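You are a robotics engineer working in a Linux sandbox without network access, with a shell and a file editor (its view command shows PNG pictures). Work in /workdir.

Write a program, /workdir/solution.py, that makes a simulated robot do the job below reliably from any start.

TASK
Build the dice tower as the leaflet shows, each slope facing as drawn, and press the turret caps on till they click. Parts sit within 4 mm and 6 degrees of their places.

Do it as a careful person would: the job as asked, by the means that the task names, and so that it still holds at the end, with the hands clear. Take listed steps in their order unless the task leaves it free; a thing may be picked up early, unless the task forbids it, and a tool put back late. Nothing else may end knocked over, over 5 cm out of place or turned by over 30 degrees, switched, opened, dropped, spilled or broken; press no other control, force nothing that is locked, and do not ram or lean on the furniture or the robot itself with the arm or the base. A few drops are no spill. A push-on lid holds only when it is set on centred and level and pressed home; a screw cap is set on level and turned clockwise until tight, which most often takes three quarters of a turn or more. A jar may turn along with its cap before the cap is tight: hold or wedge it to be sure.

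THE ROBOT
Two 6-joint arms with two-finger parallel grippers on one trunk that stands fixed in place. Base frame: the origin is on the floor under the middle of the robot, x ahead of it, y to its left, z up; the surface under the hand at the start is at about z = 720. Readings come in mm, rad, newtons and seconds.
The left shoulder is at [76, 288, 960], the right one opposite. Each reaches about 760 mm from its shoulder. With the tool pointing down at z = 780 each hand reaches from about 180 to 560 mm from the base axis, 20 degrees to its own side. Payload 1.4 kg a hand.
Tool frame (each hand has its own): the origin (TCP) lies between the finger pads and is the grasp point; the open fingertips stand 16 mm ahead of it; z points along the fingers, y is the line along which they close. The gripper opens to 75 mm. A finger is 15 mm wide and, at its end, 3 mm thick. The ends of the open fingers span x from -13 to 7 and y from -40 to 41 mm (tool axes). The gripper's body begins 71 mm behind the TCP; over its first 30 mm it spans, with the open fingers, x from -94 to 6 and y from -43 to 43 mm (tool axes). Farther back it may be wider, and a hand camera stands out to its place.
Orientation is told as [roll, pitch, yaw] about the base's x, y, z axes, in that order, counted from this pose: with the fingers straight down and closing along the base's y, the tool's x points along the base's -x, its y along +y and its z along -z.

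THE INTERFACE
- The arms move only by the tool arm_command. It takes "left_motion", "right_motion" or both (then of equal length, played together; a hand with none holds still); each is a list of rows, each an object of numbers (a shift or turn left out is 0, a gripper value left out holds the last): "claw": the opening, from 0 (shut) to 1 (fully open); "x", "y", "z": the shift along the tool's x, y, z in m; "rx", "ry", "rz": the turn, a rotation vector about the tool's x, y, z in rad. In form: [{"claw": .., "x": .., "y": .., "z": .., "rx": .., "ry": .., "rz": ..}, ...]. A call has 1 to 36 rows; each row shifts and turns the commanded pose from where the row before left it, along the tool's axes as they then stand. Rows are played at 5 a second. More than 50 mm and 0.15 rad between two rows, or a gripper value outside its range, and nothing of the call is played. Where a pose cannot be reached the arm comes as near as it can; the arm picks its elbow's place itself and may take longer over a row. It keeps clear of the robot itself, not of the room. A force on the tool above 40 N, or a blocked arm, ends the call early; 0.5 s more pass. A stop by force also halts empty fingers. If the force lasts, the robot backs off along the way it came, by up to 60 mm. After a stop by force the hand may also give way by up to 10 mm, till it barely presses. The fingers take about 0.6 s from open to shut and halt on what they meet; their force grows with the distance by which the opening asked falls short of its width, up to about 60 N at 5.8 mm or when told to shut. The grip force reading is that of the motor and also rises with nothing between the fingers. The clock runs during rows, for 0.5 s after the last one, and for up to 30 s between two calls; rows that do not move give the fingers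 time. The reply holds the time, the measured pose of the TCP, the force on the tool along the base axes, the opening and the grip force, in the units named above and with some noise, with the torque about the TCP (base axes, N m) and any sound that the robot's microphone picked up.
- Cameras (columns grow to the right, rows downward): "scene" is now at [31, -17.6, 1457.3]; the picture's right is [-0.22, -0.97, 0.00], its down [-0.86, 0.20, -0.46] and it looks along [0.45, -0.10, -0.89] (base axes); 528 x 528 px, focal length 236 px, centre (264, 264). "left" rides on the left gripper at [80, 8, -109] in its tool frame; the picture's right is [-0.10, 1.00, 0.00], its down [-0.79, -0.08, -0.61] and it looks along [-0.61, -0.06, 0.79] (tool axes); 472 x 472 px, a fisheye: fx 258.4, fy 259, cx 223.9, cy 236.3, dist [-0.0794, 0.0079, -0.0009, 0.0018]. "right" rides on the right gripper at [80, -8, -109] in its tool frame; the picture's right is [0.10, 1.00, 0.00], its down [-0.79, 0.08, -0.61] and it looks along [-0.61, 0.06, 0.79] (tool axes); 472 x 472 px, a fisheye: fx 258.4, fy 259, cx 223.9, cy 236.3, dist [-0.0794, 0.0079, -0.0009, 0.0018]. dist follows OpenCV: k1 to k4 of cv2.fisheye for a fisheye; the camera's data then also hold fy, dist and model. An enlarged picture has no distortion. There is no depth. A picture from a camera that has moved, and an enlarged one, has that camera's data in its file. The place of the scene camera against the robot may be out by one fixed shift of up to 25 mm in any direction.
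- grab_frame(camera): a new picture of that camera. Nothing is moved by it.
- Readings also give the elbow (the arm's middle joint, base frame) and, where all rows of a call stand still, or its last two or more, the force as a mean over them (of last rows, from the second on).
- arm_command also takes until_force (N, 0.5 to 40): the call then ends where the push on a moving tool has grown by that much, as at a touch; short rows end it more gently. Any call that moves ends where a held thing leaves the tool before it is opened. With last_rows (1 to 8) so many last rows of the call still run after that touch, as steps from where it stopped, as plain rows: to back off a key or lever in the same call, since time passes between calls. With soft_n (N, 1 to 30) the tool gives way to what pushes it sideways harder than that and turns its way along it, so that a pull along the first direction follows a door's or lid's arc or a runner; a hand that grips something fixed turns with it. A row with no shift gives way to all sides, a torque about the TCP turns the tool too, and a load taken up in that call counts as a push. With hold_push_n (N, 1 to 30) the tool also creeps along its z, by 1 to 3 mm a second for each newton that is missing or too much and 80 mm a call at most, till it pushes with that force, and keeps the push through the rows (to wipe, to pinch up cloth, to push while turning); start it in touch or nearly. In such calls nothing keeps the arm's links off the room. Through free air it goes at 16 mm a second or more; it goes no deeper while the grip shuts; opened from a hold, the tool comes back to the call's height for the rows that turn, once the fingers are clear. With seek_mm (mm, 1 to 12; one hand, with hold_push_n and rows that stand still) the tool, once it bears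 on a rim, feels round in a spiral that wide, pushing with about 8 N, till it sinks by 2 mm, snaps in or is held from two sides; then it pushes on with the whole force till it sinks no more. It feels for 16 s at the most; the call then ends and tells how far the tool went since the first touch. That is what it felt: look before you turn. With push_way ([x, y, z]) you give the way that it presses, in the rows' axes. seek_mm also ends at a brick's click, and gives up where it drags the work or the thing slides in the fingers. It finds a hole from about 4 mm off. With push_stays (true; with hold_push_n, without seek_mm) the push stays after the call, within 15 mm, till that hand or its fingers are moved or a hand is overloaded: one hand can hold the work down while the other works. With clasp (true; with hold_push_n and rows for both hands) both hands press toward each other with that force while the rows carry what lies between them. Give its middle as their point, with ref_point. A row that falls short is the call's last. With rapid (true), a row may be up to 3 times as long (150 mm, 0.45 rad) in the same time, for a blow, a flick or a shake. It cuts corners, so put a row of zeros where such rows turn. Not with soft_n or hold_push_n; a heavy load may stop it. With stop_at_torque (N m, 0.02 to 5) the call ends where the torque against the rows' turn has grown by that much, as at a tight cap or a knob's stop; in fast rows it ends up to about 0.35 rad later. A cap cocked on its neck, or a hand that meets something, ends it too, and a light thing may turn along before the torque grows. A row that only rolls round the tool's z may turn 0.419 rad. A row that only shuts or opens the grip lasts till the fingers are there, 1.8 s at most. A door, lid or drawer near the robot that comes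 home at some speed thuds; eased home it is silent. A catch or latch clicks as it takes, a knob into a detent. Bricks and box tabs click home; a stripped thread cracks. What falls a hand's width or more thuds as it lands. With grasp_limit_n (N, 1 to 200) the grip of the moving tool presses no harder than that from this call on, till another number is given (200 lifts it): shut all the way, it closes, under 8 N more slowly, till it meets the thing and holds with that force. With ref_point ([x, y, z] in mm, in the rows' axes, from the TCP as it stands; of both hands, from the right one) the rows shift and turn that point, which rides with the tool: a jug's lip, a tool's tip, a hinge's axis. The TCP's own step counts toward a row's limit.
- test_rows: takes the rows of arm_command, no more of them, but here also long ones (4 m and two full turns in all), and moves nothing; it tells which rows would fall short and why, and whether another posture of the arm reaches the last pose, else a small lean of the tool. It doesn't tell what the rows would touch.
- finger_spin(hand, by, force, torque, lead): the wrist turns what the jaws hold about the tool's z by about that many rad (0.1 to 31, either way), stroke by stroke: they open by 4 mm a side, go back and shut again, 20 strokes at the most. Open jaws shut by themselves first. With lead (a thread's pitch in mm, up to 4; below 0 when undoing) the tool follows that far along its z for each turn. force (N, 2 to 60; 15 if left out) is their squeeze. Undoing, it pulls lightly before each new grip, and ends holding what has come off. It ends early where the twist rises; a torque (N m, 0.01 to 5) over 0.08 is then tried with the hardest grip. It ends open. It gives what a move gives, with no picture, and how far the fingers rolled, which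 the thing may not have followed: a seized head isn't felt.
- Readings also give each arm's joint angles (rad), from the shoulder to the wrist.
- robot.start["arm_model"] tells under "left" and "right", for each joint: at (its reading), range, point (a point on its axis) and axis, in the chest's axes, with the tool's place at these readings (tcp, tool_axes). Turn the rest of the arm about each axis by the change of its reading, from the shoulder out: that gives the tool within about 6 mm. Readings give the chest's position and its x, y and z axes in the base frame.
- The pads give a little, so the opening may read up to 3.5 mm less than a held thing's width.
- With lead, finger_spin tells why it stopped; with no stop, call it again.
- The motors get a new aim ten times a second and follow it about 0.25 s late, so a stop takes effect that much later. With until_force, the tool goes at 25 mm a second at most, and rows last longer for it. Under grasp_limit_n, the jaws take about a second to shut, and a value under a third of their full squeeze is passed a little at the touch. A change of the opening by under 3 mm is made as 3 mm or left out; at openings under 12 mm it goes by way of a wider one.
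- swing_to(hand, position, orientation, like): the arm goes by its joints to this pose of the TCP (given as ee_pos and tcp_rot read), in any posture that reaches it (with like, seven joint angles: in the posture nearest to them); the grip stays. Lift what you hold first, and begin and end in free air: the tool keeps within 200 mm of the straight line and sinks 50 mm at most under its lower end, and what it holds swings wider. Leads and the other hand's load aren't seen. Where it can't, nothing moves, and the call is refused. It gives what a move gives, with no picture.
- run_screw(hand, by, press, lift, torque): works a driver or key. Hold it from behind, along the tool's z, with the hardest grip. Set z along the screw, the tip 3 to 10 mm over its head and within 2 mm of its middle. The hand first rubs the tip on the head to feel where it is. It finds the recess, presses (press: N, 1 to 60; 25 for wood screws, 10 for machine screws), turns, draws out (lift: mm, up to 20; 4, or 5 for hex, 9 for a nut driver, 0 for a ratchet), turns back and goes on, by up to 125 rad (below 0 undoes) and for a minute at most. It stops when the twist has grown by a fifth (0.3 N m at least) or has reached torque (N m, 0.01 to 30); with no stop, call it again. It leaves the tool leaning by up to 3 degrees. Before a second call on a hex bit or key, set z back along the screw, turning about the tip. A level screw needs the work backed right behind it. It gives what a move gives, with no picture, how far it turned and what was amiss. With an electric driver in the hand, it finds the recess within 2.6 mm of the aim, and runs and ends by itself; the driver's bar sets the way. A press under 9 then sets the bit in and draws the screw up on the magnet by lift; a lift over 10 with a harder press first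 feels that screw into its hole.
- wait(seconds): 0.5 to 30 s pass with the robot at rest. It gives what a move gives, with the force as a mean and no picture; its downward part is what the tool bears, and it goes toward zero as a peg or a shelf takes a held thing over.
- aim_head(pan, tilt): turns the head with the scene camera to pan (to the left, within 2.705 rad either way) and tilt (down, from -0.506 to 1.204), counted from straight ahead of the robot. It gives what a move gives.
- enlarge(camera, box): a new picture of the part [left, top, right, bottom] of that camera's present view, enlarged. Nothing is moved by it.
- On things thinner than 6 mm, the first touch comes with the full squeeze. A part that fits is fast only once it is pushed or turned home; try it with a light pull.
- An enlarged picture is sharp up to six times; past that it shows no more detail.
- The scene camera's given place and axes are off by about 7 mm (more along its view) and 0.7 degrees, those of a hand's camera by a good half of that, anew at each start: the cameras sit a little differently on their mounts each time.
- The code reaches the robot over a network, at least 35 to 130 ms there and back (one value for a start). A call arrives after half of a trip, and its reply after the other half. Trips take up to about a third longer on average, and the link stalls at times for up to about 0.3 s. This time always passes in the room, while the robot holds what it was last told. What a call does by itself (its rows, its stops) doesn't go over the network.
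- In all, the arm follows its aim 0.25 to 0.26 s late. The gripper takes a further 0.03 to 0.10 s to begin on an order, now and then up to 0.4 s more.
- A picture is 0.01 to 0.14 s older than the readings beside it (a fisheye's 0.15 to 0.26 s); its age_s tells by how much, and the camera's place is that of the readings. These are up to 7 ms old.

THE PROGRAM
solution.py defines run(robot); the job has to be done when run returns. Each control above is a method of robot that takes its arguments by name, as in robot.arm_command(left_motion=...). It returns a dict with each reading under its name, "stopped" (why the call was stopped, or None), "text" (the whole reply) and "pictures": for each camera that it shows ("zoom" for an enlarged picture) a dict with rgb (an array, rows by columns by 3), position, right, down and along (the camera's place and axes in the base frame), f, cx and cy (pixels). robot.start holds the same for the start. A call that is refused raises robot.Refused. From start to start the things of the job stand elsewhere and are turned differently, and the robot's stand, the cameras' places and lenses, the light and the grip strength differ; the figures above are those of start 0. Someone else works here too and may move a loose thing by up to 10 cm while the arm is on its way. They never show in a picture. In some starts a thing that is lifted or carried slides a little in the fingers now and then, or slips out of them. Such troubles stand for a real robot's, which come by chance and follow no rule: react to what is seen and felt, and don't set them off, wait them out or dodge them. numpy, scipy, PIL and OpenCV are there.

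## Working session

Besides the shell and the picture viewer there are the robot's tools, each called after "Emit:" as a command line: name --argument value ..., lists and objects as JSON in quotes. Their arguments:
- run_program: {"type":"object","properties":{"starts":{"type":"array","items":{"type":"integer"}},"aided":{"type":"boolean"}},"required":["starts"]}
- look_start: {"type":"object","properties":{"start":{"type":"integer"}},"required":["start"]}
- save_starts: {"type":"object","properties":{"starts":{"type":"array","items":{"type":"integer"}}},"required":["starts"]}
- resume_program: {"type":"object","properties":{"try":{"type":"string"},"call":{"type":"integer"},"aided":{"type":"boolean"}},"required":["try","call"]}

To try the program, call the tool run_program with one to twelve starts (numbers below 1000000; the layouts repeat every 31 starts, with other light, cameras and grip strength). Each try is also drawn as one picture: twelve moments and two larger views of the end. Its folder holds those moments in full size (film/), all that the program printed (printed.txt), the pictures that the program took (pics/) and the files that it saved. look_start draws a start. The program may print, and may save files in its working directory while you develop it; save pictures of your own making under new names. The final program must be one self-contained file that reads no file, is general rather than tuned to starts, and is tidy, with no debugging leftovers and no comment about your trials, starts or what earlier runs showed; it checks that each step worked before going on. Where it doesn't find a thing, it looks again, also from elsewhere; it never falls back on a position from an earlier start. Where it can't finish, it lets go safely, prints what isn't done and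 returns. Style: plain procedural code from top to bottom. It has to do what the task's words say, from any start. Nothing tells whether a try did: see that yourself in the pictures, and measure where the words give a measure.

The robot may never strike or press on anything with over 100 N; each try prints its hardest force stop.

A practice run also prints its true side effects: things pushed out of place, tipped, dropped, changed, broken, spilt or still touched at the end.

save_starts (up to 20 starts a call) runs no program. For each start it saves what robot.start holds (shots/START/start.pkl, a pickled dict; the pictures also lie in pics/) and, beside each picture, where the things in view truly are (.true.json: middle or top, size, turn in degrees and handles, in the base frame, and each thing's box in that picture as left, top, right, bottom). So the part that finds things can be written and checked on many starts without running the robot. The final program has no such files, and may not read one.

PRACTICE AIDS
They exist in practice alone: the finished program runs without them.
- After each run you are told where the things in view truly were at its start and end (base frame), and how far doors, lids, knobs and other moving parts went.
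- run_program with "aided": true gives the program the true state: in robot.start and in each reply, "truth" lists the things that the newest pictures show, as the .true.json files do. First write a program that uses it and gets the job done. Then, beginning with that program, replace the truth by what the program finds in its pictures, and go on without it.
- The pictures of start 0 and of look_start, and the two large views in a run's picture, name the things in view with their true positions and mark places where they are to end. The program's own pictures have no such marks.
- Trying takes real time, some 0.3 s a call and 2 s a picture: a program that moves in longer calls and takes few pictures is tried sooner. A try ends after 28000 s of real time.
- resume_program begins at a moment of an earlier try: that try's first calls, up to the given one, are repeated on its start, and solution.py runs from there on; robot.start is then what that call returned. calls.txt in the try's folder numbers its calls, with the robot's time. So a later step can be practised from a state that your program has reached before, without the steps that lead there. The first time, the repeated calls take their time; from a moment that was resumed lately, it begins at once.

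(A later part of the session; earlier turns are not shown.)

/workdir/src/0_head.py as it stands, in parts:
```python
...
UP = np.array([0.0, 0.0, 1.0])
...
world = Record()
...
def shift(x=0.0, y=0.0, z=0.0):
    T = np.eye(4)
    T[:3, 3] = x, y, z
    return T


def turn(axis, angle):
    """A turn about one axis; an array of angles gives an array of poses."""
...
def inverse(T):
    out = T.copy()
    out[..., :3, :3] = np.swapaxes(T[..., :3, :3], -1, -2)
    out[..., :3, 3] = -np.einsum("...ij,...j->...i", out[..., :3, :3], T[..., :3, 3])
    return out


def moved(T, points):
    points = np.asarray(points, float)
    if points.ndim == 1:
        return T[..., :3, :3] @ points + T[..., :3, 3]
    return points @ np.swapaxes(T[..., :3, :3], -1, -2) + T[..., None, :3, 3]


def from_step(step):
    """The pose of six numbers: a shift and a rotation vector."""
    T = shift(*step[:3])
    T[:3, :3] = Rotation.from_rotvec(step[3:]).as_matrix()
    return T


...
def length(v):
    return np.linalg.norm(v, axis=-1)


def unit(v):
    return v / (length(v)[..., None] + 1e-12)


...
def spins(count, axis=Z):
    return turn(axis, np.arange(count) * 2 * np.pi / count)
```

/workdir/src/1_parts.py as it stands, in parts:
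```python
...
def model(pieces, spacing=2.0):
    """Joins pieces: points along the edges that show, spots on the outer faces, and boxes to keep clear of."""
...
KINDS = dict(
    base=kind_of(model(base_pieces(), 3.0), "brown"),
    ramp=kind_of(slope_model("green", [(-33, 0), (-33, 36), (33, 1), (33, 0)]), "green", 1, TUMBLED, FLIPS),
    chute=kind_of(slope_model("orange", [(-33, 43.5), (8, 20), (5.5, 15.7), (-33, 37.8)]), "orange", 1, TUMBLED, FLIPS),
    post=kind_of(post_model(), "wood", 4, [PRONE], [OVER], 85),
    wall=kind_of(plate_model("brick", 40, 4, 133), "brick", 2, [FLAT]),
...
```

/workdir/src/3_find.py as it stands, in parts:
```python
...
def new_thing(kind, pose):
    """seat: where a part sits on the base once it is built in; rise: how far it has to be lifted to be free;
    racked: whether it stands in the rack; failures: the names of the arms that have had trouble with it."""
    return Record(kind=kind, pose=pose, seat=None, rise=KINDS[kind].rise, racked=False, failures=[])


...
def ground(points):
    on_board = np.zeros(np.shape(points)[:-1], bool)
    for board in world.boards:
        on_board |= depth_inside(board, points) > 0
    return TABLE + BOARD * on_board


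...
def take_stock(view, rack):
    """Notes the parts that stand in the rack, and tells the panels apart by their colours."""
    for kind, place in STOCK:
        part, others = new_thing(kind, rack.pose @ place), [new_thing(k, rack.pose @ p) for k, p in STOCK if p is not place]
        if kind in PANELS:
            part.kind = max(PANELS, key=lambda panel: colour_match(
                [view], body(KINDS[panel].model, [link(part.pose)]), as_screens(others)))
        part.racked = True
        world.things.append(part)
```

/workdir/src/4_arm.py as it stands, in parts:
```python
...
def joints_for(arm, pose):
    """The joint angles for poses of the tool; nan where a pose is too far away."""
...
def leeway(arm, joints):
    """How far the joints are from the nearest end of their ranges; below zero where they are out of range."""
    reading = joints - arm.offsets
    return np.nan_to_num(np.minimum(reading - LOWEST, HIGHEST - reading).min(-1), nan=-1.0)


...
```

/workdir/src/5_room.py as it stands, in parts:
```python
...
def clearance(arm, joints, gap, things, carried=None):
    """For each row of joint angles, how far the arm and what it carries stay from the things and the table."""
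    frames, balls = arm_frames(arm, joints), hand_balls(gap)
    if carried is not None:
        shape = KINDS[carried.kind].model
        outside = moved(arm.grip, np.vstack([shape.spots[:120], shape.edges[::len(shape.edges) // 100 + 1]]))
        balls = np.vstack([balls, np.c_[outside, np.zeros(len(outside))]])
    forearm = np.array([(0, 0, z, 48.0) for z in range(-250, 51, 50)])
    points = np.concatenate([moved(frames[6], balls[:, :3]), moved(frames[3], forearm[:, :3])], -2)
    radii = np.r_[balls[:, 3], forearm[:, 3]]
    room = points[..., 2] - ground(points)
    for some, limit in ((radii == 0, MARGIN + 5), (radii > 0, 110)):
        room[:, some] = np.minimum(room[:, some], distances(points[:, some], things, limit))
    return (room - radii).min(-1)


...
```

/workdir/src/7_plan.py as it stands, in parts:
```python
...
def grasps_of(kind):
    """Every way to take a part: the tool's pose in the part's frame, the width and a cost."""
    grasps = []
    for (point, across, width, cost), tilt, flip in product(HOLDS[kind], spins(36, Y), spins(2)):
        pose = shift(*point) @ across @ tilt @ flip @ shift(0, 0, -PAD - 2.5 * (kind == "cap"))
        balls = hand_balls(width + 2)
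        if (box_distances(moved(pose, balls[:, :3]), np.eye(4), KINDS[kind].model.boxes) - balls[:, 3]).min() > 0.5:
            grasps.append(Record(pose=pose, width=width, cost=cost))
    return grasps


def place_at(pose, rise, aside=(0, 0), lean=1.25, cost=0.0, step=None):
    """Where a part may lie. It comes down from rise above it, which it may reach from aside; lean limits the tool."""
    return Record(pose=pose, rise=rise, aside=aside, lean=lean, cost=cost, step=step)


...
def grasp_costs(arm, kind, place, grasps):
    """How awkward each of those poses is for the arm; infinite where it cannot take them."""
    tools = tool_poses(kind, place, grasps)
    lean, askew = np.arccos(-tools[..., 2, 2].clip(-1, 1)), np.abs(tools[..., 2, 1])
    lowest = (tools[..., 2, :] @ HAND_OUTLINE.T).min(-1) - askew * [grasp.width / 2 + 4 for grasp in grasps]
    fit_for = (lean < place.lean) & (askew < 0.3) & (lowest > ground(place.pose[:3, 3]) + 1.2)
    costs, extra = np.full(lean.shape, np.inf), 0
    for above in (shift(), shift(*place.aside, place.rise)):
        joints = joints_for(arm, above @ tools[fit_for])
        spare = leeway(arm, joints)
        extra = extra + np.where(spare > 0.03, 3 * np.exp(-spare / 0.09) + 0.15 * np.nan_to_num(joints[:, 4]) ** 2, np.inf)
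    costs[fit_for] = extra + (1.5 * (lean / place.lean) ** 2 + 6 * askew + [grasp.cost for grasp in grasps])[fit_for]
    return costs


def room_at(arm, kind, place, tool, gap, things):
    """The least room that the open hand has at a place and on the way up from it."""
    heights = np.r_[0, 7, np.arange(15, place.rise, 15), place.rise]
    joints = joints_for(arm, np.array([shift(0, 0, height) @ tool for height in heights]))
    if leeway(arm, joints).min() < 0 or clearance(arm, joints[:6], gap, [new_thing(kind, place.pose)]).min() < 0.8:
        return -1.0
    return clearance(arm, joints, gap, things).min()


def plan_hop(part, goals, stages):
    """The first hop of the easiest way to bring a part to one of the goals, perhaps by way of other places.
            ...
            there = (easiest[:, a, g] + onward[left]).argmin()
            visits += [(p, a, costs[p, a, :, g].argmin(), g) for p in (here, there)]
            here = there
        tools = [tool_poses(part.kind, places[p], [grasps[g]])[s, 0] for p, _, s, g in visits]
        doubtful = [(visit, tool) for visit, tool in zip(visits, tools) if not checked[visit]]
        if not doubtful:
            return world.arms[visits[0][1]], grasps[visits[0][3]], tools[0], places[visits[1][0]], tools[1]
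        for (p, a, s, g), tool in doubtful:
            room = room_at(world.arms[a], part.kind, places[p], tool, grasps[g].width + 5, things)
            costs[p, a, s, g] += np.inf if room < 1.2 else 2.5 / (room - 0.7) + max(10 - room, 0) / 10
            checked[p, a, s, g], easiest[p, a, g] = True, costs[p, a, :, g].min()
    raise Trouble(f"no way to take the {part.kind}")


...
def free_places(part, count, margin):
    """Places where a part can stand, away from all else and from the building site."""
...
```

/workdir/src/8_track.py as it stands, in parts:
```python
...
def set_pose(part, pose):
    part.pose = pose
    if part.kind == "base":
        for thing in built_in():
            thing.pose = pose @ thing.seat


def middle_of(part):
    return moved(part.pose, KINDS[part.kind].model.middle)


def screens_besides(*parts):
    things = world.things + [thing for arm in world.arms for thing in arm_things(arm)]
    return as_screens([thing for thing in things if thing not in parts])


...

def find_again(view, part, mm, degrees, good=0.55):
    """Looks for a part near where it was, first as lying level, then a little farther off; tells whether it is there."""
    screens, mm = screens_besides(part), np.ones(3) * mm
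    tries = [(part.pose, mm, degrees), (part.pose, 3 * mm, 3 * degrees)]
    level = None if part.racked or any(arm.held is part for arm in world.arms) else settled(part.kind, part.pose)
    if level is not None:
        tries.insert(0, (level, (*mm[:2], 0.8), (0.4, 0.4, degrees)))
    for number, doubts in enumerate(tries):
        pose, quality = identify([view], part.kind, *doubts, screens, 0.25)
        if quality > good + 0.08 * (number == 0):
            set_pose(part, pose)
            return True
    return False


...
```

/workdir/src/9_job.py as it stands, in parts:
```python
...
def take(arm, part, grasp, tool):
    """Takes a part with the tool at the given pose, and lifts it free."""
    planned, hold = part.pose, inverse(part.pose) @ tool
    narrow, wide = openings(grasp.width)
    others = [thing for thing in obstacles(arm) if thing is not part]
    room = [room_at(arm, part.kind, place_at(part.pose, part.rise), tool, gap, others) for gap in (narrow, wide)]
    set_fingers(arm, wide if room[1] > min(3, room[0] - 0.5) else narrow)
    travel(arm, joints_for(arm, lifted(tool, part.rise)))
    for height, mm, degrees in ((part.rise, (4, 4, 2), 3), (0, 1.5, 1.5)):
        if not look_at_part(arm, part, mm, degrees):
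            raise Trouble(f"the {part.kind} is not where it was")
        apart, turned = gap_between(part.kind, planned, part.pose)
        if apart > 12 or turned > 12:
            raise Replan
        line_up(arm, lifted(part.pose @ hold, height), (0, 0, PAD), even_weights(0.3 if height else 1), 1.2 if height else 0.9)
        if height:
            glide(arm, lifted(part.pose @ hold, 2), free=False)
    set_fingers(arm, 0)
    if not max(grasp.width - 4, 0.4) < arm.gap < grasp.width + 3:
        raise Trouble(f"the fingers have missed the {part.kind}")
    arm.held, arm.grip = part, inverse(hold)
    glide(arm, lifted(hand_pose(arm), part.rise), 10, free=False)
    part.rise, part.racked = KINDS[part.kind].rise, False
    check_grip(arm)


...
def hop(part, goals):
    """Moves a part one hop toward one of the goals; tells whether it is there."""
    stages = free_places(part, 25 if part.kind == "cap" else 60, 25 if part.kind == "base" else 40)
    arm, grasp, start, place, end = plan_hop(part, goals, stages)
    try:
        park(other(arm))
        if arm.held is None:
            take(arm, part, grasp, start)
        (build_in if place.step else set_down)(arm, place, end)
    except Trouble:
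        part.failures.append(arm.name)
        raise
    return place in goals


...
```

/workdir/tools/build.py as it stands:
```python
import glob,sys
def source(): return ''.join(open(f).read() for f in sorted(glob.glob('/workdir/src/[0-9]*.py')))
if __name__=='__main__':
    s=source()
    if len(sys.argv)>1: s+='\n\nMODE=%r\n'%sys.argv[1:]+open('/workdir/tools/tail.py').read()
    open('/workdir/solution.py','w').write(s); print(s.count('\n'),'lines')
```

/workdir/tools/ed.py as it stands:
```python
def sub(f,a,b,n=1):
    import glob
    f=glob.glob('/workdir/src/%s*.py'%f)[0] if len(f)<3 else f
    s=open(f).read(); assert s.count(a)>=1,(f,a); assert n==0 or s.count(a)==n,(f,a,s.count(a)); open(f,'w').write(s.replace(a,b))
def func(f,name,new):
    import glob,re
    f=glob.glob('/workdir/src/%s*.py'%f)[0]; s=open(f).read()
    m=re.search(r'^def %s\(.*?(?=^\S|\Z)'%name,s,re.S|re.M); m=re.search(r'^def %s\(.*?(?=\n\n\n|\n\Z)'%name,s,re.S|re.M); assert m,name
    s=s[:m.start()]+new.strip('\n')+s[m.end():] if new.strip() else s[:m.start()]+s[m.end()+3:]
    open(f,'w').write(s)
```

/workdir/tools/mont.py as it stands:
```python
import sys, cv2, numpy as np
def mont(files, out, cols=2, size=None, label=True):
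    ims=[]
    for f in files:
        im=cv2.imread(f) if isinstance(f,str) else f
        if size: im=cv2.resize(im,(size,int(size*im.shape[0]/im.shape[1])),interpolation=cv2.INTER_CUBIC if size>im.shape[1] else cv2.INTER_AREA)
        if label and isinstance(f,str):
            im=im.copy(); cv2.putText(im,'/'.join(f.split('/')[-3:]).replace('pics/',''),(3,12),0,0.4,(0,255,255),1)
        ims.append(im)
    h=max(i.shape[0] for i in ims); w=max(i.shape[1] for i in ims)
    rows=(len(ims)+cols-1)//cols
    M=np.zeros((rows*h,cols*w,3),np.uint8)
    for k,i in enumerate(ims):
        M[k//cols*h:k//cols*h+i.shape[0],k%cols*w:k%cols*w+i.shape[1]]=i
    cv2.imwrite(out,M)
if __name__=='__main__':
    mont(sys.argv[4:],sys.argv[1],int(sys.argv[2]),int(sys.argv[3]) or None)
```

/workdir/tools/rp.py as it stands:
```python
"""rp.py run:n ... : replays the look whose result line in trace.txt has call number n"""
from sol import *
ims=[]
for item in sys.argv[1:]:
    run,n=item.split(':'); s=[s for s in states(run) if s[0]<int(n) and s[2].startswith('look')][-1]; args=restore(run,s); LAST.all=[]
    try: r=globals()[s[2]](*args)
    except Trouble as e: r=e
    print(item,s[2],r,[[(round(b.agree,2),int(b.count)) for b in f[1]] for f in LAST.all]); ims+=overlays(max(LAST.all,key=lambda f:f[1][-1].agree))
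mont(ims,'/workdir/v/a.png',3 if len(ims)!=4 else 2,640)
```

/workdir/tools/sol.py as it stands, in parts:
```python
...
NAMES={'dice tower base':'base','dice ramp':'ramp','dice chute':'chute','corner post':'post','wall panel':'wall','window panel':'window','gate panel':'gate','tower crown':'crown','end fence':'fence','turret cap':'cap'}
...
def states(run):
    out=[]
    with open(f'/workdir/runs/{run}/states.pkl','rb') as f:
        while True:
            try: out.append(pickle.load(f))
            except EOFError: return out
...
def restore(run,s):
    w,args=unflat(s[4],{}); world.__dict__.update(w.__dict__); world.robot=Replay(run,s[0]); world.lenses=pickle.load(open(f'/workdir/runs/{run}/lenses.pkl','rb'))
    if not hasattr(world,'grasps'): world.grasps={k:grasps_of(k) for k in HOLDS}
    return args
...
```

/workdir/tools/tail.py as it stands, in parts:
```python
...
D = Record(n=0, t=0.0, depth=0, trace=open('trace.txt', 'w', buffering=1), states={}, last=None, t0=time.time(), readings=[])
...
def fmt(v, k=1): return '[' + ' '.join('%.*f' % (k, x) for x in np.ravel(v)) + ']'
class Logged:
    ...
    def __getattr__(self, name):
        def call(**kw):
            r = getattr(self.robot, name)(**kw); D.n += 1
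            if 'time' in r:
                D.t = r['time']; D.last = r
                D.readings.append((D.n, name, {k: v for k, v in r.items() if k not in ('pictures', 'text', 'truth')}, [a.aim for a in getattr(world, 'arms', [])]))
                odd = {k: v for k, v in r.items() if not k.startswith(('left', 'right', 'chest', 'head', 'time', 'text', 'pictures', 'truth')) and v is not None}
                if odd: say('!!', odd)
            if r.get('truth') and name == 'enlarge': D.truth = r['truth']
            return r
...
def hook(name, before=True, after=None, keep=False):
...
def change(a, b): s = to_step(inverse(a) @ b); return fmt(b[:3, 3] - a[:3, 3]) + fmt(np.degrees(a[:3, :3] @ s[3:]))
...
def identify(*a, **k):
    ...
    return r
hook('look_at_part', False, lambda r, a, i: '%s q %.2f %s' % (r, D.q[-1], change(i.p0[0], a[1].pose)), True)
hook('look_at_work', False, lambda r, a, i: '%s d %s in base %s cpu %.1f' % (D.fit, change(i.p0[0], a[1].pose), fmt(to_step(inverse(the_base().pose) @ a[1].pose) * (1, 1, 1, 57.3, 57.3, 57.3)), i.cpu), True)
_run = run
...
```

```bash
cd /workdir/tools && python3 - <<'E'
from ed import *
func('3','settled','''
def levelled(kind, pose):
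    """The pose turned about the part's middle so that it lies as it would at rest, or None if that takes a wide turn."""
    if KINDS[kind].folds > 4:
        ups = [np.r_[unit(pose[2, :2]) * length(rest[2, :2]), rest[2, 2]] for rest in KINDS[kind].rests]
    else:
        ups = [(rest @ spin)[2, :3] for rest in KINDS[kind].rests for spin in spins(KINDS[kind].folds)]
    up = pose[:3, :3] @ max(ups, key=lambda up: up @ pose[2, :3])
    middle, axis = moved(pose, KINDS[kind].model.middle), np.cross(up, UP)
    righting = from_step(np.r_[0, 0, 0, unit(axis) * np.arcsin(min(length(axis), 1))])
    return shift(*middle) @ righting @ shift(*-middle) @ pose if up[2] > 0.975 else None


def settled(kind, pose):
    """The pose at which a part rests on the table or on a board, if one is close to the given pose."""
    level = levelled(kind, pose)
    if level is None:
        return pose
    corners = moved(level, KINDS[kind].model.corners)
    drop = corners[:, 2].min() - ground(corners.mean(0))
    return shift(0, 0, -drop) @ level if abs(drop) < 10 else pose
''')
func('8','find_again','''
def find_again(view, part, mm, degrees, good=0.55):
    """Looks for a part near where it was, first as lying level, then a little farther off; tells whether it is there."""
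    screens, tries = screens_besides(part), [(part.pose, mm, degrees, good), (part.pose, np.multiply(3, mm), 3 * degrees, good)]
    level = levelled(part.kind, part.pose)
    if level is not None and not part.racked and all(arm.held is not part for arm in world.arms):
        tries.insert(0, (level, mm, (0.6, 0.6, degrees), good + 0.1))
    for *doubts, enough in tries:
        pose, quality = identify([view], part.kind, *doubts, screens, 0.25)
        if quality > enough:
            set_pose(part, pose)
            return True
    return False
''')
sub('8','''                    world.things.append(part)
                    find_again(view, part, 2, 2)''','''                    part.pose = settled(kind, part.pose)
                    world.things.append(part)
                    find_again(view, part, (3, 3, 0.5), 2)''')
sub('9','''    stages = free_places(''','''    if not part.racked and all(arm.held is not part for arm in world.arms):
        set_pose(part, settled(part.kind, part.pose))
    stages = free_places(''')
sub('7','spins(36, Y), spins(2)):','spins(72 if kind == "cap" else 36, Y), spins(2)):')
sub('7','ground(place.pose[:3, 3]) + 1.2)','ground(place.pose[:3, 3]))')
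sub('5','room = points[..., 2] - ground(points)','room = points[..., 2] - ground(points) + 1.5')
sub('7','''def room_at(arm, kind, place, tool, gap, things):
    """The least room that the open hand has at a place and on the way up from it."""
    heights = np.r_[0, 7, np.arange(15, place.rise, 15), place.rise]
    joints = joints_for(arm, np.array([shift(0, 0, height) @ tool for height in heights]))
    if leeway(arm, joints).min() < 0 or clearance(arm, joints[:6], gap, [new_thing(kind, place.pose)]).min() < 0.8:''','''def room_at(arm, kind, grasp, tool, rise, gap, things):
    """The least room that the open hand has in a grasp and on the way up from it."""
    heights = np.r_[0, 7, np.arange(15, rise, 15), rise]
    joints = joints_for(arm, np.array([shift(0, 0, height) @ tool for height in heights]))
    if leeway(arm, joints).min() < 0 or clearance(arm, joints[:6], gap, [new_thing(kind, tool @ inverse(grasp.pose))]).min() < 0.8:''')
sub('7','room_at(world.arms[a], part.kind, places[p], tool, grasps[g].width + 5, things)','room_at(world.arms[a], part.kind, grasps[g], tool, places[p].rise, grasps[g].width + 5, things)')
sub('9','room_at(arm, part.kind, place_at(part.pose, part.rise), tool, gap, others)','room_at(arm, part.kind, grasp, tool, part.rise, gap, others)')
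t='/workdir/tools/tail.py'
sub(t,"""hook('look_at_part', False, lambda r, a, i: '%s q %.2f %s' % (r, D.q[-1], change(i.p0[0], a[1].pose)), True)""",
"""NAMES = {'dice tower base':'base','dice ramp':'ramp','dice chute':'chute','corner post':'post','wall panel':'wall','window panel':'window','gate panel':'gate','tower crown':'crown','end fence':'fence','turret cap':'cap'}
def vs_truth(part):
    c = [np.array(t['centre']) for t in getattr(D, 'truth', []) if NAMES.get(t.get('name')) == part.kind and 'centre' in t]
    return ' vs truth ' + fmt(min((middle_of(part) - x for x in c), key=length)) if c else ''
hook('look_at_part', False, lambda r, a, i: '%s q %.2f %s tilt %.1f' % (r, D.q[-1], change(i.p0[0], a[1].pose), np.degrees(np.arccos(min(a[1].pose[2, 2], 1)))) + vs_truth(a[1]), True)""")
sub(t,"""(1, 1, 1, 57.3, 57.3, 57.3)), i.cpu), True)""","""(1, 1, 1, 57.3, 57.3, 57.3)), i.cpu) + vs_truth(a[1]), True)""")
sub(t,"if r.get('truth') and name == 'enlarge': D.truth = r['truth']","if r.get('truth'): D.truth = r['truth']; D.readings.append((D.n, 'truth', D.truth, None))")
E
cat > /tmp/t2.py <<'E'
import sys; sys.path.insert(0,'/workdir/tools')
from sol import *
run='013_start0'
s=[s for s in states(run) if s[0]==71 and s[2]=='plan_hop'][0]; part,goals,stages=restore(run,s)
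for t in world.things: t.racked=False
part.pose=settled('cap',part.pose)
t=time.time(); r=plan_hop(part,goals,stages); print(r[0].name,r[1].pose,r[2],r[4],time.time()-t)
E
python3 /tmp/t2.py; cd /workdir; python3 tools/build.py 'steps=range(4)'
```

```text
right [[ 0.71  0.    0.71 -7.42]
 [ 0.   -1.    0.    0.  ]
 [ 0.71  0.   -0.71 17.92]
 [ 0.    0.    0.    1.  ]] [[ -0.05  -1.     0.05 364.35]
 [ -0.71   0.07   0.71 -84.81]
 [ -0.71   0.    -0.71 738.42]
 [  0.     0.     0.     1.  ]] [[  -0.13   -0.98   -0.13  253.85]
 [  -0.69    0.19   -0.69 -222.27]
 [   0.71    0.     -0.71  737.92]
 [   0.      0.      0.      1.  ]] 4.2914345264434814
1985 lines
```

Emit:
run_program --starts '[0,1,2,5]' --aided true

```text
start 0: the program ran to its end; ended at 752 s after 384 calls; force stops 0; side effects: none; picture: runs/014_start0/film.png
truly, at the start (base frame, mm): dice tower base middle [489.0, -139.0, 792.0], turned -96.0 degrees; dice ramp middle [275.0, 116.0, 750.0], turned -111.0 degrees; dice chute middle [539.0, 379.0, 742.0], turned 117.0 degrees; dice chute middle [289.0, -110.0, 742.0], turned 1.0 degrees; corner post middle [296.0, -352.0, 813.0], turned -85.0 degrees; corner post middle [300.0, -407.0, 813.0], turned -85.0 degrees; corner post middle [304.0, -462.0, 813.0], turned -85.0 degrees; corner post middle [309.0, -517.0, 813.0], turned -85.0 degrees; wall panel middle [475.0, -338.0, 794.0], turned 5.0 degrees; wall panel middle [484.0, -448.0, 794.0], turned 5.0 degrees; gate panel middle [488.0, -502.0, 794.0], turned 5.0 degrees; window panel middle [479.0, -393.0, 794.0], turned 5.0 degrees; tower crown middle [561.0, 169.0, 739.0], turned 80.0 degrees; end fence middle [364.0, -387.0, 745.0], turned -85.0 degrees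; turret cap middle [375.0, -83.0, 731.0], turned 178.0 degrees; turret cap middle [426.0, 151.0, 739.0], turned 17.0 degrees
truly, at the end (base frame, mm): dice tower base middle [430.0, -65.0, 792.0], turned -13.0 degrees; dice ramp middle [370.0, -51.0, 765.0], turned -13.0 degrees; dice chute middle [369.0, -51.0, 809.0], turned 166.0 degrees; dice chute middle [370.0, -50.0, 853.0], turned -13.0 degrees; corner post middle [424.0, -17.0, 813.0], turned 77.0 degrees; corner post middle [300.0, -407.0, 813.0], turned -85.0 degrees; corner post middle [304.0, -462.0, 813.0], turned -85.0 degrees; corner post middle [309.0, -517.0, 813.0], turned -85.0 degrees; wall panel middle [475.0, -338.0, 794.0], turned 5.0 degrees; wall panel middle [484.0, -448.0, 794.0], turned 5.0 degrees; gate panel middle [488.0, -502.0, 794.0], turned 5.0 degrees; window panel middle [479.0, -393.0, 794.0], turned 5.0 degrees; tower crown middle [561.0, 169.0, 739.0], turned 80.0 degrees; end fence middle [364.0, -387.0, 745.0], turned -85.0 degrees; turret cap middle [302.0, -246.0, 735.0], turned 95.0 degrees; turret cap middle [428.0, 148.0, 739.0], turned -51.0 degrees
the chute is not where it was
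the chute is not where it was
no way to take the post
no way to take the post
calls 384 sim 751.6 real 1692 cpu 89

start 1: the program ran to its end; ended at 203 s after 106 calls; force stops 0; side effects: none; picture: runs/014_start1/film.png
truly, at the start (base frame, mm): dice tower base middle [590.0, -96.0, 792.0], turned -87.0 degrees; dice ramp middle [419.0, -78.0, 742.0], turned 4.0 degrees; dice chute middle [575.0, 413.0, 742.0], turned 43.0 degrees; dice chute middle [344.0, -202.0, 742.0], turned 55.0 degrees; corner post middle [366.0, -332.0, 813.0], turned -100.0 degrees; corner post middle [356.0, -386.0, 813.0], turned -100.0 degrees; corner post middle [346.0, -440.0, 813.0], turned -100.0 degrees; corner post middle [337.0, -495.0, 813.0], turned -100.0 degrees; wall panel middle [543.0, -364.0, 794.0], turned -10.0 degrees; wall panel middle [524.0, -472.0, 794.0], turned -10.0 degrees; gate panel middle [514.0, -526.0, 794.0], turned -10.0 degrees; window panel middle [533.0, -418.0, 794.0], turned -10.0 degrees; tower crown middle [585.0, 124.0, 741.0], turned -104.0 degrees; end fence middle [423.0, -383.0, 745.0], turned -100.0 degrees; turret cap middle [313.0, 14.0, 731.0], turned -174.0 degrees; turret cap middle [420.0, 189.0, 739.0], turned 144.0 degrees
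truly, at the end (base frame, mm): dice tower base middle [590.0, -96.0, 792.0], turned -87.0 degrees; dice ramp middle [401.0, 384.0, 742.0], turned 80.0 degrees; dice chute middle [575.0, 413.0, 742.0], turned 43.0 degrees; dice chute middle [344.0, -202.0, 742.0], turned 55.0 degrees; corner post middle [366.0, -332.0, 813.0], turned -100.0 degrees; corner post middle [356.0, -386.0, 813.0], turned -100.0 degrees; corner post middle [346.0, -440.0, 813.0], turned -100.0 degrees; corner post middle [337.0, -495.0, 813.0], turned -100.0 degrees; wall panel middle [543.0, -364.0, 794.0], turned -10.0 degrees; wall panel middle [524.0, -472.0, 794.0], turned -10.0 degrees; gate panel middle [514.0, -526.0, 794.0], turned -10.0 degrees; window panel middle [533.0, -418.0, 794.0], turned -10.0 degrees; tower crown middle [585.0, 124.0, 741.0], turned -104.0 degrees; end fence middle [423.0, -383.0, 745.0], turned -100.0 degrees; turret cap middle [313.0, 14.0, 731.0], turned -174.0 degrees; turret cap middle [420.0, 189.0, 739.0], turned 144.0 degrees
no way to take the cap
no way to take the cap
no way to take the cap
no way to take the cap
no way to take the cap
no way to take the cap
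no way to take the cap
Stopped no way to take the cap
calls 106 sim 177.8 real 438 cpu 68

start 2: the program ran to its end; ended at 133 s after 83 calls; force stops 0; side effects: none; picture: runs/014_start2/film.png
truly, at the start (base frame, mm): dice tower base middle [570.0, -188.0, 792.0], turned -91.0 degrees; dice ramp middle [373.0, -188.0, 742.0], turned -155.0 degrees; dice chute middle [710.0, 233.0, 742.0], turned -23.0 degrees; dice chute middle [351.0, 109.0, 750.0], turned -91.0 degrees; corner post middle [347.0, -408.0, 813.0], turned -87.0 degrees; corner post middle [350.0, -463.0, 813.0], turned -87.0 degrees; corner post middle [352.0, -518.0, 813.0], turned -87.0 degrees; corner post middle [355.0, -573.0, 813.0], turned -87.0 degrees; wall panel middle [527.0, -400.0, 794.0], turned 3.0 degrees; wall panel middle [532.0, -509.0, 794.0], turned 3.0 degrees; gate panel middle [535.0, -564.0, 794.0], turned 3.0 degrees; window panel middle [530.0, -455.0, 794.0], turned 3.0 degrees; tower crown middle [489.0, 51.0, 741.0], turned -91.0 degrees; end fence middle [414.0, -445.0, 745.0], turned -87.0 degrees; turret cap middle [275.0, 36.0, 735.0], turned -168.0 degrees; turret cap middle [457.0, 149.0, 743.0], turned -91.0 degrees
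truly, at the end (base frame, mm): dice tower base middle [570.0, -188.0, 792.0], turned -91.0 degrees; dice ramp middle [373.0, -188.0, 742.0], turned -155.0 degrees; dice chute middle [710.0, 233.0, 742.0], turned -23.0 degrees; dice chute middle [351.0, 109.0, 750.0], turned -91.0 degrees; corner post middle [347.0, -408.0, 813.0], turned -87.0 degrees; corner post middle [350.0, -463.0, 813.0], turned -87.0 degrees; corner post middle [352.0, -518.0, 813.0], turned -87.0 degrees; corner post middle [355.0, -573.0, 813.0], turned -87.0 degrees; wall panel middle [527.0, -400.0, 794.0], turned 3.0 degrees; wall panel middle [532.0, -509.0, 794.0], turned 3.0 degrees; gate panel middle [535.0, -564.0, 794.0], turned 3.0 degrees; window panel middle [530.0, -455.0, 794.0], turned 3.0 degrees; tower crown middle [489.0, 51.0, 741.0], turned -91.0 degrees; end fence middle [414.0, -445.0, 745.0], turned -87.0 degrees; turret cap middle [275.0, 36.0, 735.0], turned -168.0 degrees; turret cap middle [457.0, 149.0, 743.0], turned -91.0 degrees
there is no level place to build on
there is no level place to build on
there is no level place to build on
there is no level place to build on
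there is no level place to build on
there is no level place to build on
there is no level place to build on
Stopped there is no level place to build on
calls 83 sim 102.0 real 282 cpu 53

start 5: the program ran to its end; ended at 698 s after 349 calls; force stops 0; side effects: none; picture: runs/014_start5/film.png
truly, at the start (base frame, mm): dice tower base middle [589.0, -4.0, 792.0], turned 72.0 degrees; dice ramp middle [362.0, 478.0, 742.0], turned -176.0 degrees; dice chute middle [360.0, 305.0, 750.0], turned 169.0 degrees; dice chute middle [392.0, 69.0, 742.0], turned -22.0 degrees; corner post middle [343.0, -240.0, 813.0], turned -91.0 degrees; corner post middle [342.0, -295.0, 813.0], turned -91.0 degrees; corner post middle [341.0, -350.0, 813.0], turned -91.0 degrees; corner post middle [339.0, -405.0, 813.0], turned -91.0 degrees; wall panel middle [523.0, -244.0, 794.0], turned -1.0 degrees; wall panel middle [521.0, -354.0, 794.0], turned -1.0 degrees; gate panel middle [519.0, -409.0, 794.0], turned -1.0 degrees; window panel middle [522.0, -299.0, 794.0], turned -1.0 degrees; tower crown middle [553.0, 291.0, 741.0], turned 82.0 degrees; end fence middle [407.0, -281.0, 745.0], turned -91.0 degrees; turret cap middle [742.0, 326.0, 731.0], turned 0.0 degrees; turret cap middle [430.0, 350.0, 739.0], turned -30.0 degrees
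truly, at the end (base frame, mm): dice tower base middle [423.0, -81.0, 792.0], turned -13.0 degrees; dice ramp middle [363.0, -68.0, 765.0], turned -13.0 degrees; dice chute middle [363.0, -68.0, 853.0], turned -13.0 degrees; dice chute middle [362.0, -68.0, 809.0], turned 167.0 degrees; corner post middle [416.0, -34.0, 813.0], turned -13.0 degrees; corner post middle [342.0, -295.0, 813.0], turned -91.0 degrees; corner post middle [341.0, -350.0, 813.0], turned -91.0 degrees; corner post middle [339.0, -405.0, 813.0], turned -91.0 degrees; wall panel middle [523.0, -244.0, 794.0], turned -1.0 degrees; wall panel middle [521.0, -354.0, 794.0], turned -1.0 degrees; gate panel middle [519.0, -409.0, 794.0], turned -1.0 degrees; window panel middle [522.0, -299.0, 794.0], turned -1.0 degrees; tower crown middle [553.0, 291.0, 741.0], turned 82.0 degrees; end fence middle [407.0, -281.0, 745.0], turned -91.0 degrees; turret cap middle [742.0, 326.0, 731.0], turned 0.0 degrees; turret cap middle [429.0, 347.0, 739.0], turned -120.0 degrees
the chute is not where it was
the chute is not where it was
the chute is not where it was
calls 349 sim 697.5 real 1489 cpu 77
```

```bash
cd /workdir && cut -c1-215 runs/014_start5/trace.txt | grep -v "route\|sight_base\|set_fingers" | head -120
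```

```text
   4   12.4 first_survey 
  43  108.1  = calibrate_arms [6 11 1 19 -7 -27] [5 10 -0 9 11 -38]
  49  108.1  = search_table post@[340 -238 728 -1 0] post@[339 -293 728 -1 0] post@[338 -348 728 -1 0] post@[337 -403 728 -1 0] wall@[520 -242 728 -1 0] window@[519 -297 728 -1 0] wall@[518 -352 728 -1 0] gate@[517 
  49  108.1 ready_base 
  49  108.1  = plan_hop right grasp[80 57 17 10] T[536 28 744 30] place[360 -70 720 -13] T[447 -31 744 30] q[0.55 1.25 0.82 0.66 -0.33 -0.64][0.68 0.85 1.63 0.33 0.40 0.83] cpu 0.1
  49  108.1  take right base@[568 -61 720 72 0] grasp[80 57 17 10] T[536 28 744 30]
  53  131.9   = look_at_part True q 0.82 [-2.0 2.1 -0.1][0.5 -0.1 0.2] tilt 0.5 vs truth [-4.7 3.2 -0.5]
  55  135.4   = line_up 0.71 in 2
  57  137.6   = look_at_part True q 0.74 [-0.7 -1.2 0.4][-0.2 0.1 0.0] tilt 0.4 vs truth [-5.4 2.2 -0.3]
  61  144.6   = line_up 1.12 in 4
  64  149.0   = look_at_part True q 0.75 [0.2 0.9 -3.6][1.5 -0.3 0.2] tilt 0.8 vs truth [-2.9 2.7 2.0]
  64  149.0  set_down right place[360 -70 720 -13] T[447 -31 744 30]
  66  154.3   = look_at_part True q 0.76 [1.6 -0.6 -5.5][-1.0 -3.6 0.1] tilt 4.3 vs truth [-2.6 1.1 0.7]
  67  156.6   = line_up 0.81 in 0
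  68  158.6   let_go right 55
  72  164.1   = look_at_part True q 0.90 [0.3 0.6 -0.3][-0.2 0.2 -0.1] tilt 0.1 vs truth [-2.6 -0.6 -0.8]
  72  164.1 ready_base 
  72  164.1 do_step step0
  72  164.1  = plan_hop left grasp[0 0 26 58] T[358 479 754 10] place[434 496 720 -47] T[434 497 754 10] q[0.46 0.86 1.58 0.86 -0.07 0.38][0.66 0.81 1.67 0.64 0.17 -1.66] cpu 0.9
  74  177.7  take left ramp@[356 479 720 -176 0] grasp[0 0 26 58] T[358 479 754 10]
  77  182.7   = look_at_part True q 0.91 [-5.8 2.3 -3.4][0.3 1.3 -0.3] tilt 1.4 vs truth [-11.1 2.9 -3.4]
  80  188.0   = line_up 0.33 in 3
  82  190.2   = look_at_part True q 0.85 [-0.4 -0.0 0.0][-0.3 -0.1 0.2] tilt 1.2 vs truth [-11.6 3.0 -3.4]
  84  193.9   = line_up 1.01 in 2
  87  198.2   = look_at_part True q 0.80 [-0.5 0.0 -0.7][-0.1 0.3 -0.0] tilt 1.7 vs truth [-10.6 3.1 -3.2]
  87  198.2  set_down left place[434 496 720 -47] T[434 497 754 10]
  89  205.5   = look_at_part True q 0.85 [0.2 0.1 -0.0][0.2 -0.1 0.1] tilt 0.4 vs truth [-7.8 2.9 -4.5]
  91  209.8   = line_up 0.57 in 1
  92  211.8   let_go left 55
  96  217.3   = look_at_part True q 0.86 [0.5 -0.1 -0.0][-0.1 0.2 -0.2] tilt 0.3 vs truth [-7.8 2.2 -4.6]
  96  217.3 do_step step0
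  96  217.3  = plan_hop left grasp[-20 0 26 58] T[418 515 752 40] place[360 -68 740 -13] T[335 -63 772 40] q[0.72 0.81 1.68 0.63 0.70 1.54][-1.04 0.67 1.91 0.05 -0.49 -0.69] cpu 0.4
  96  217.3  take left ramp@[435 496 720 -47 0] grasp[-20 0 26 58] T[418 515 752 40]
 100  230.0   = look_at_part True q 0.85 [-0.2 1.3 -4.6][0.2 0.5 0.3] tilt 0.5 vs truth [-7.8 3.4 -4.6]
 101  232.3   = line_up 0.98 in 1
 103  234.6   = look_at_part True q 0.86 [-0.3 -0.9 0.2][-0.2 -0.0 -0.2] tilt 0.5 vs truth [-8.1 2.6 -4.4]
 105  238.4   = line_up 1.01 in 2
 108  242.6   = look_at_part True q 0.87 [1.7 -2.1 0.1][-0.4 -0.8 -1.2] tilt 0.9 vs truth [-7.0 2.3 -4.3]
 108  242.6  build_in left place[360 -68 740 -13] T[335 -63 772 40]
 111  253.0   = look_at_part True q 0.83 [-0.0 0.1 -0.0][0.2 -0.1 0.1] tilt 1.3 vs truth [-0.8 0.9 -0.9]
 111  253.0   post_watch left step0
 113  262.8   hover_at left step0 122
 116  262.8    = look_at_work 93/1292 92/597 d [-0.2 0.1 -0.0][0.2 0.1 0.1] in base [2.4 -1.3 167.1 1.0 -1.1 -1.3] cpu 0.4 vs truth [-0.9 0.9 -0.9]
 119  268.6    = line_up 0.69 in 2
 122  268.6    = look_at_work 94/1131 93/593 d [-0.1 -0.0 0.0][-0.0 -0.0 0.0] in base [1.0 0.3 146.3 -0.8 -0.2 1.0] cpu 0.6 vs truth [-1.2 -0.0 -0.8]
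 126  275.9    = line_up 0.63 in 4
 127  278.0   lower_to left step0 0
 132  289.2   = lower_to True h 0.2
 133  290.8   = push_on [0.0 0.0 -6.0] z 773.4 F[0.1 -0.2 4.7]
 133  290.8   let_go left 140.00
 139  297.7   = look_at_work 91/1366 91/856 d [1.4 -0.7 1.3][0.1 -0.3 -0.2] in base [0.7 -0.4 20.2 0.2 -0.2 -0.2] cpu 0.5 vs truth [-2.8 -0.5 -0.8]
 139  297.7 do_step step1
 139  297.7  = plan_hop right grasp[-20 0 26 58] T[369 78 754 0] place[360 -68 786 168] T[380 -72 820 0] q[0.97 1.03 1.20 0.91 0.00 -1.79][0.54 0.71 1.50 0.93 -0.00 0.76] cpu 0.2
 140  306.0  take right chute@[388 70 720 -22 0] grasp[-20 0 26 58] T[369 78 754 0]
 143  314.3   = look_at_part True q 0.91 [-3.0 -0.2 -2.5][0.4 0.3 0.1] tilt 0.5 vs truth [-7.4 0.9 -2.5]
 144  316.6   = line_up 0.88 in 1
 146  318.8   = look_at_part True q 0.90 [-0.8 -0.5 -0.2][-0.0 0.1 0.1] tilt 0.5 vs truth [-8.1 0.3 -2.7]
 150  325.9   = line_up 1.00 in 4
 153  330.2   = look_at_part True q 0.91 [0.4 -0.3 -0.8][0.5 1.2 0.6] tilt 0.3 vs truth [-6.4 -0.1 -1.6]
 153  330.2  build_in right place[360 -68 786 168] T[380 -72 820 0]
 156  342.6   = look_at_part True q 0.86 [-0.1 0.0 -0.1][0.0 0.1 0.0] tilt 0.9 vs truth [-2.7 -1.2 -3.9]
 156  342.6   post_watch right step1
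 158  352.6   hover_at right step1 78
 161  352.6    = look_at_work 94/1017 91/912 87/684 d [0.1 -0.1 0.1][-0.1 -0.1 -0.0] in base [-0.9 -0.4 166.7 2.0 -0.8 -179.6] cpu 0.5 vs truth [-2.9 -1.2 -3.6]
 165  360.1    = line_up 0.78 in 3
 168  360.1    = look_at_work 96/952 90/892 87/783 d [0.0 0.0 0.0][-0.0 -0.2 -0.0] in base [1.5 0.3 147.0 -0.8 0.3 179.1] cpu 0.7 vs truth [-3.8 0.2 -3.4]
 169  362.7    = line_up 0.68 in 1
 170  364.7   lower_to right step1 0
 173  371.6   = lower_to True h -0.1
 174  373.2   = push_on [0.0 0.0 -6.0] z 816.9 F[-0.8 -0.7 1.9]
 174  373.2   let_go right 96.00
 180  379.2   = look_at_work 92/1483 87/394 92/919 d [-0.4 0.7 0.9][0.4 -0.4 0.0] in base [-0.1 -0.6 64.1 0.2 -0.1 -179.8] cpu 0.6 vs truth [-4.2 0.2 -3.2]
 180  379.2 do_step step2
 180  379.2  = plan_hop left grasp[0 24 28 66] T[350 280 764 20] place[358 -67 828 -12] T[364 -42 863 20] q[-0.12 0.41 2.27 0.44 -0.35 -1.50][-0.81 0.69 1.34 0.91 0.29 0.94] cpu 0.2
 181  386.4  take left chute@[355 306 728 169 0] grasp[0 24 28 66] T[350 280 764 20]
 185  398.5   = look_at_part True q 0.92 [-2.6 2.4 -3.7][0.3 0.8 0.0] tilt 0.8 vs truth [-7.1 3.1 -3.7]
 186  400.7   = line_up 1.20 in 1
 188  402.9   = look_at_part False q 0.24 [0.0 0.0 0.0][0.0 0.0 0.0] tilt 0.8 vs truth [-23.1 6.1 -17.7]
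 188  402.9   RAISE take Trouble('the chute is not where it was')
 188  402.9 back_off left
 189  405.9 back_off right
 189  405.9 survey 
 196  410.3  = search_table post@[340 -238 728 -1 0] post@[339 -293 728 -1 0] post@[338 -348 728 -1 0] post@[337 -403 728 -1 0] wall@[520 -242 728 -1 0] window@[519 -297 728 -1 0] wall@[518 -352 728 -1 0] gate@[517 
 196  410.3 do_step step2
 196  410.3  = plan_hop left grasp[0 24 28 66] T[363 283 764 10] place[359 -66 829 -13] T[365 -42 865 10] q[-0.01 0.45 2.20 0.48 -0.17 -1.54][-0.87 0.80 1.15 1.09 0.14 0.92] cpu 0.2
 196  410.3  take left chute@[364 308 728 178 0] grasp[0 24 28 66] T[363 283 764 10]
 199  419.6   = look_at_part True q 0.90 [-4.7 -0.6 -3.8][0.3 0.8 -0.5] tilt 0.8 vs truth [-7.2 1.5 -3.8]
 200  421.7   = line_up 0.77 in 1
 202  423.9   = look_at_part False q 0.26 [0.0 0.0 0.0][0.0 0.0 0.0] tilt 0.8 vs truth [-23.2 4.5 -17.8]
 202  423.9   RAISE take Trouble('the chute is not where it was')
 202  423.9 back_off left
 203  427.1 back_off right
 203  427.1 survey 
 210  431.5  = search_table post@[340 -238 728 -1 0] post@[339 -293 728 -1 0] post@[338 -348 728 -1 0] post@[337 -403 728 -1 0] wall@[520 -242 728 -1 0] window@[519 -297 728 -1 0] wall@[518 -352 728 -1 0] gate@[517 
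 210  431.5 do_step step2
 210  431.5  = plan_hop left grasp[0 24 28 66] T[373 286 764 20] place[359 -66 829 -13] T[365 -41 865 20] q[-0.09 0.47 2.17 0.49 -0.35 -1.52][-0.81 0.69 1.34 0.91 0.29 0.95] cpu 0.2
 210  431.5  take left chute@[376 312 728 172 0] grasp[0 24 28 66] T[373 286 764 20]
 213  440.5   = look_at_part True q 0.93 [-3.9 1.0 -3.8][0.3 0.7 -0.2] tilt 0.8 vs truth [-7.5 3.2 -3.8]
 214  442.7   = line_up 0.75 in 1
 216  444.9   = look_at_part False q 0.26 [0.0 0.0 0.0][0.0 0.0 0.0] tilt 0.8 vs truth [-22.5 5.2 -16.8]
 216  444.9   RAISE take Trouble('the chute is not where it was')
 216  444.9 back_off left
 218  449.7 back_off right
 218  449.7 survey 
 225  454.0  = search_table post@[340 -238 728 -1 0] post@[339 -293 728 -1 0] post@[338 -348 728 -1 0] post@[337 -403 728 -1 0] wall@[520 -242 728 -1 0] window@[519 -297 728 -1 0] wall@[518 -352 728 -1 0] gate@[517 
 225  454.0 do_step step2
 225  454.0  = plan_hop right grasp[0 24 28 66] T[384 283 761 50] place[361 218 728 97] T[332 215 761 50] q[0.99 1.40 0.63 0.32 -0.40 -0.36][1.24 1.18 1.01 0.47 0.76 0.93] cpu 0.2
 225  454.0  take right chute@[386 312 728 177 0] grasp[0 24 28 66] T[384 283 761 50]
 229  469.3   = look_at_part True q 0.91 [-4.2 2.9 2.2][0.9 0.1 0.1] tilt 0.9 vs truth [-7.2 4.8 2.2]
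 237  483.3   = line_up 1.88 in 8
 239  485.5   = look_at_part True q 0.97 [-0.9 -0.9 0.2][-0.9 -0.0 -0.1] tilt 0.1 vs truth [-8.1 4.2 2.4]
 245  495.5   = line_up 1.16 in 6
 248  499.8   = look_at_part True q 0.95 [1.2 -1.6 0.7][0.5 -7.3 177.5] tilt 2.6 vs truth [-5.8 3.0 3.4]
 248  499.8  set_down right place[361 218 728 97] T[332 215 761 50]
 250  505.2   = look_at_part True q 0.93 [0.1 -0.1 0.0][-2.0 2.6 179.7] tilt 1.1 vs truth [-5.3 1.5 2.2]
 253  511.0   = line_up 0.99 in 2
 254  513.2   let_go right 55
 258  518.6   = look_at_part True q 0.96 [1.2 0.2 -1.0][-0.2 0.5 1.0] tilt 0.6 vs truth [-4.3 1.2 1.2]
 258  518.6 do_step step2
 258  518.6  = plan_hop right grasp[-20 0 26 58] T[367 196 760 40] place[359 -66 830 -13] T[335 -61 862 40] q[0.93 1.12 1.08 0.40 -0.47 -0.65][0.90 0.25 2.10 0.44 0.62 1.00] cpu 0.2
```

```bash
cd /workdir && cut -c1-215 runs/014_start5/trace.txt | grep -v "route\|sight_base\|set_fingers" | tail -n +121 | tail -32; cd tools; python3 rp.py 014_start5:185 014_start5:188 014_start5:248 014_start5:250
```

```text
 281  569.1   post_watch right step2
 283  580.0   hover_at right step2 34
 286  580.0    = look_at_work 92/791 87/711 86/364 78/570 d [0.3 0.0 -0.0][0.0 0.2 -0.0] in base [-0.7 2.4 164.5 -0.2 4.3 0.2] cpu 0.5 vs truth [-1.3 -0.7 -1.2]
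 291  589.0    = line_up 0.87 in 4
 294  589.0    = look_at_work 88/609 87/694 89/340 81/574 d [-0.0 -0.1 -0.1][0.0 0.1 -0.1] in base [0.5 1.2 146.7 -0.1 0.5 0.7] cpu 0.5 vs truth [-0.9 -1.6 -2.1]
 294  589.0    = line_up 0.59 in 0
 295  591.9   lower_to right step2 0
 296  594.3   = lower_to True h 0.3
 297  595.9   = push_on [0.0 0.0 -6.0] z 860.6 F[-0.5 -0.1 4.7]
 297  595.9   let_go right 52.00
 303  601.1   = look_at_work 91/509 84/398 93/415 84/700 d [0.4 0.7 1.4][0.2 -0.6 -0.1] in base [0.4 0.1 108.3 0.2 -0.3 0.0] cpu 0.7 vs truth [-2.5 0.5 -1.6]
 303  601.1 do_step step3
 303  601.1  = plan_hop right grasp[0 0 138 18] T[338 -238 874 20] place[413 -34 727 -13] T[413 -36 872 20] q[0.23 -0.01 2.27 0.54 0.09 0.24][0.62 0.59 1.48 0.81 -0.23 -0.70] cpu 0.9
 305  613.3  take right post@[340 -238 728 -1 0] grasp[0 0 138 18] T[338 -238 874 20]
 308  618.0   = look_at_part True q 0.83 [-2.3 -4.2 -1.9][-0.3 1.6 -0.6] tilt 1.7 vs truth [-2.6 -2.0 -1.5]
 310  621.5   = line_up 0.72 in 2
 312  624.1   = look_at_part True q 0.88 [2.2 0.4 -1.2][-0.0 -1.1 0.3] tilt 0.6 vs truth [-2.1 -1.5 -2.7]
 315  629.3   = line_up 1.02 in 3
 318  634.1   = look_at_part True q 0.84 [6.0 1.5 -0.3][0.4 -2.4 1.2] tilt 0.6 vs truth [-0.6 -1.3 -2.9]
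 318  634.1  build_in right place[413 -34 727 -13] T[413 -36 872 20]
 320  640.0   = look_at_part True q 0.84 [-0.1 -0.5 0.9][-1.5 0.2 0.8] tilt 1.1 vs truth [-2.3 4.1 -2.4]
 320  640.0   post_watch right step3
 322  650.2   hover_at right step3 14
 325  650.2    = look_at_work 88/1802 91/813 92/517 88/531 90/714 d [0.6 -0.5 -0.4][0.8 -0.2 -1.6] in base [66.7 70.4 96.4 1.4 -1.2 89.8] cpu 0.8 vs truth [-2.2 2.2 -2.8]
 329  659.1    = line_up 0.39 in 3
 332  659.1    = look_at_work 87/1556 92/789 88/500 90/538 91/1008 d [0.1 -0.2 1.2][-0.0 -0.1 0.1] in base [47.2 47.0 24.1 -0.0 -0.8 91.9] cpu 1.0 vs truth [-4.0 1.9 -1.3]
 337  668.5    = line_up 0.43 in 5
 338  670.6   lower_to right step3 0
 339  672.4   = lower_to True h 0.7
 340  674.0   = push_on [0.0 0.0 -6.0] z 870.0 F[0.1 0.2 3.2]
 340  674.0   let_go right 80
 346  679.8   = look_at_work 83/1544 93/935 88/543 88/544 82/1500 d [0.9 1.2 -0.8][0.0 -0.2 0.3] in base [45.1 44.7 5.3 -0.1 -0.0 90.0] cpu 0.7 vs truth [-3.3 2.2 -2.4]
014_start5:185 look_at_part True [[(np.float64(0.95), 331)], [(np.float64(0.81), 331)], [(np.float64(0.87), 342)], [(np.float64(0.84), 342)]]
014_start5:188 look_at_part False [[(np.float64(0.23), 292)], [(np.float64(0.27), 285)], [(np.float64(0.2), 278)], [(np.float64(0.25), 277)], [(np.float64(0.27), 292)], [(np.float64(0.27), 284)], [(np.float64(0.21), 284)], [(np.float64(0.22), 271)], [(np.float64(0.27), 291)], [(np.float64(0.28), 290)], [(np.float64(0.29), 290)], [(np.float64(0.24), 294)]]
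014_start5:248 look_at_part True [[(np.float64(0.95), 134)], [(np.float64(0.96), 134)], [(np.float64(0.96), 134)], [(np.float64(0.96), 134)]]
014_start5:250 look_at_part True [[(np.float64(0.93), 134)], [(np.float64(0.93), 134)], [(np.float64(0.93), 134)], [(np.float64(0.93), 134)]]
```

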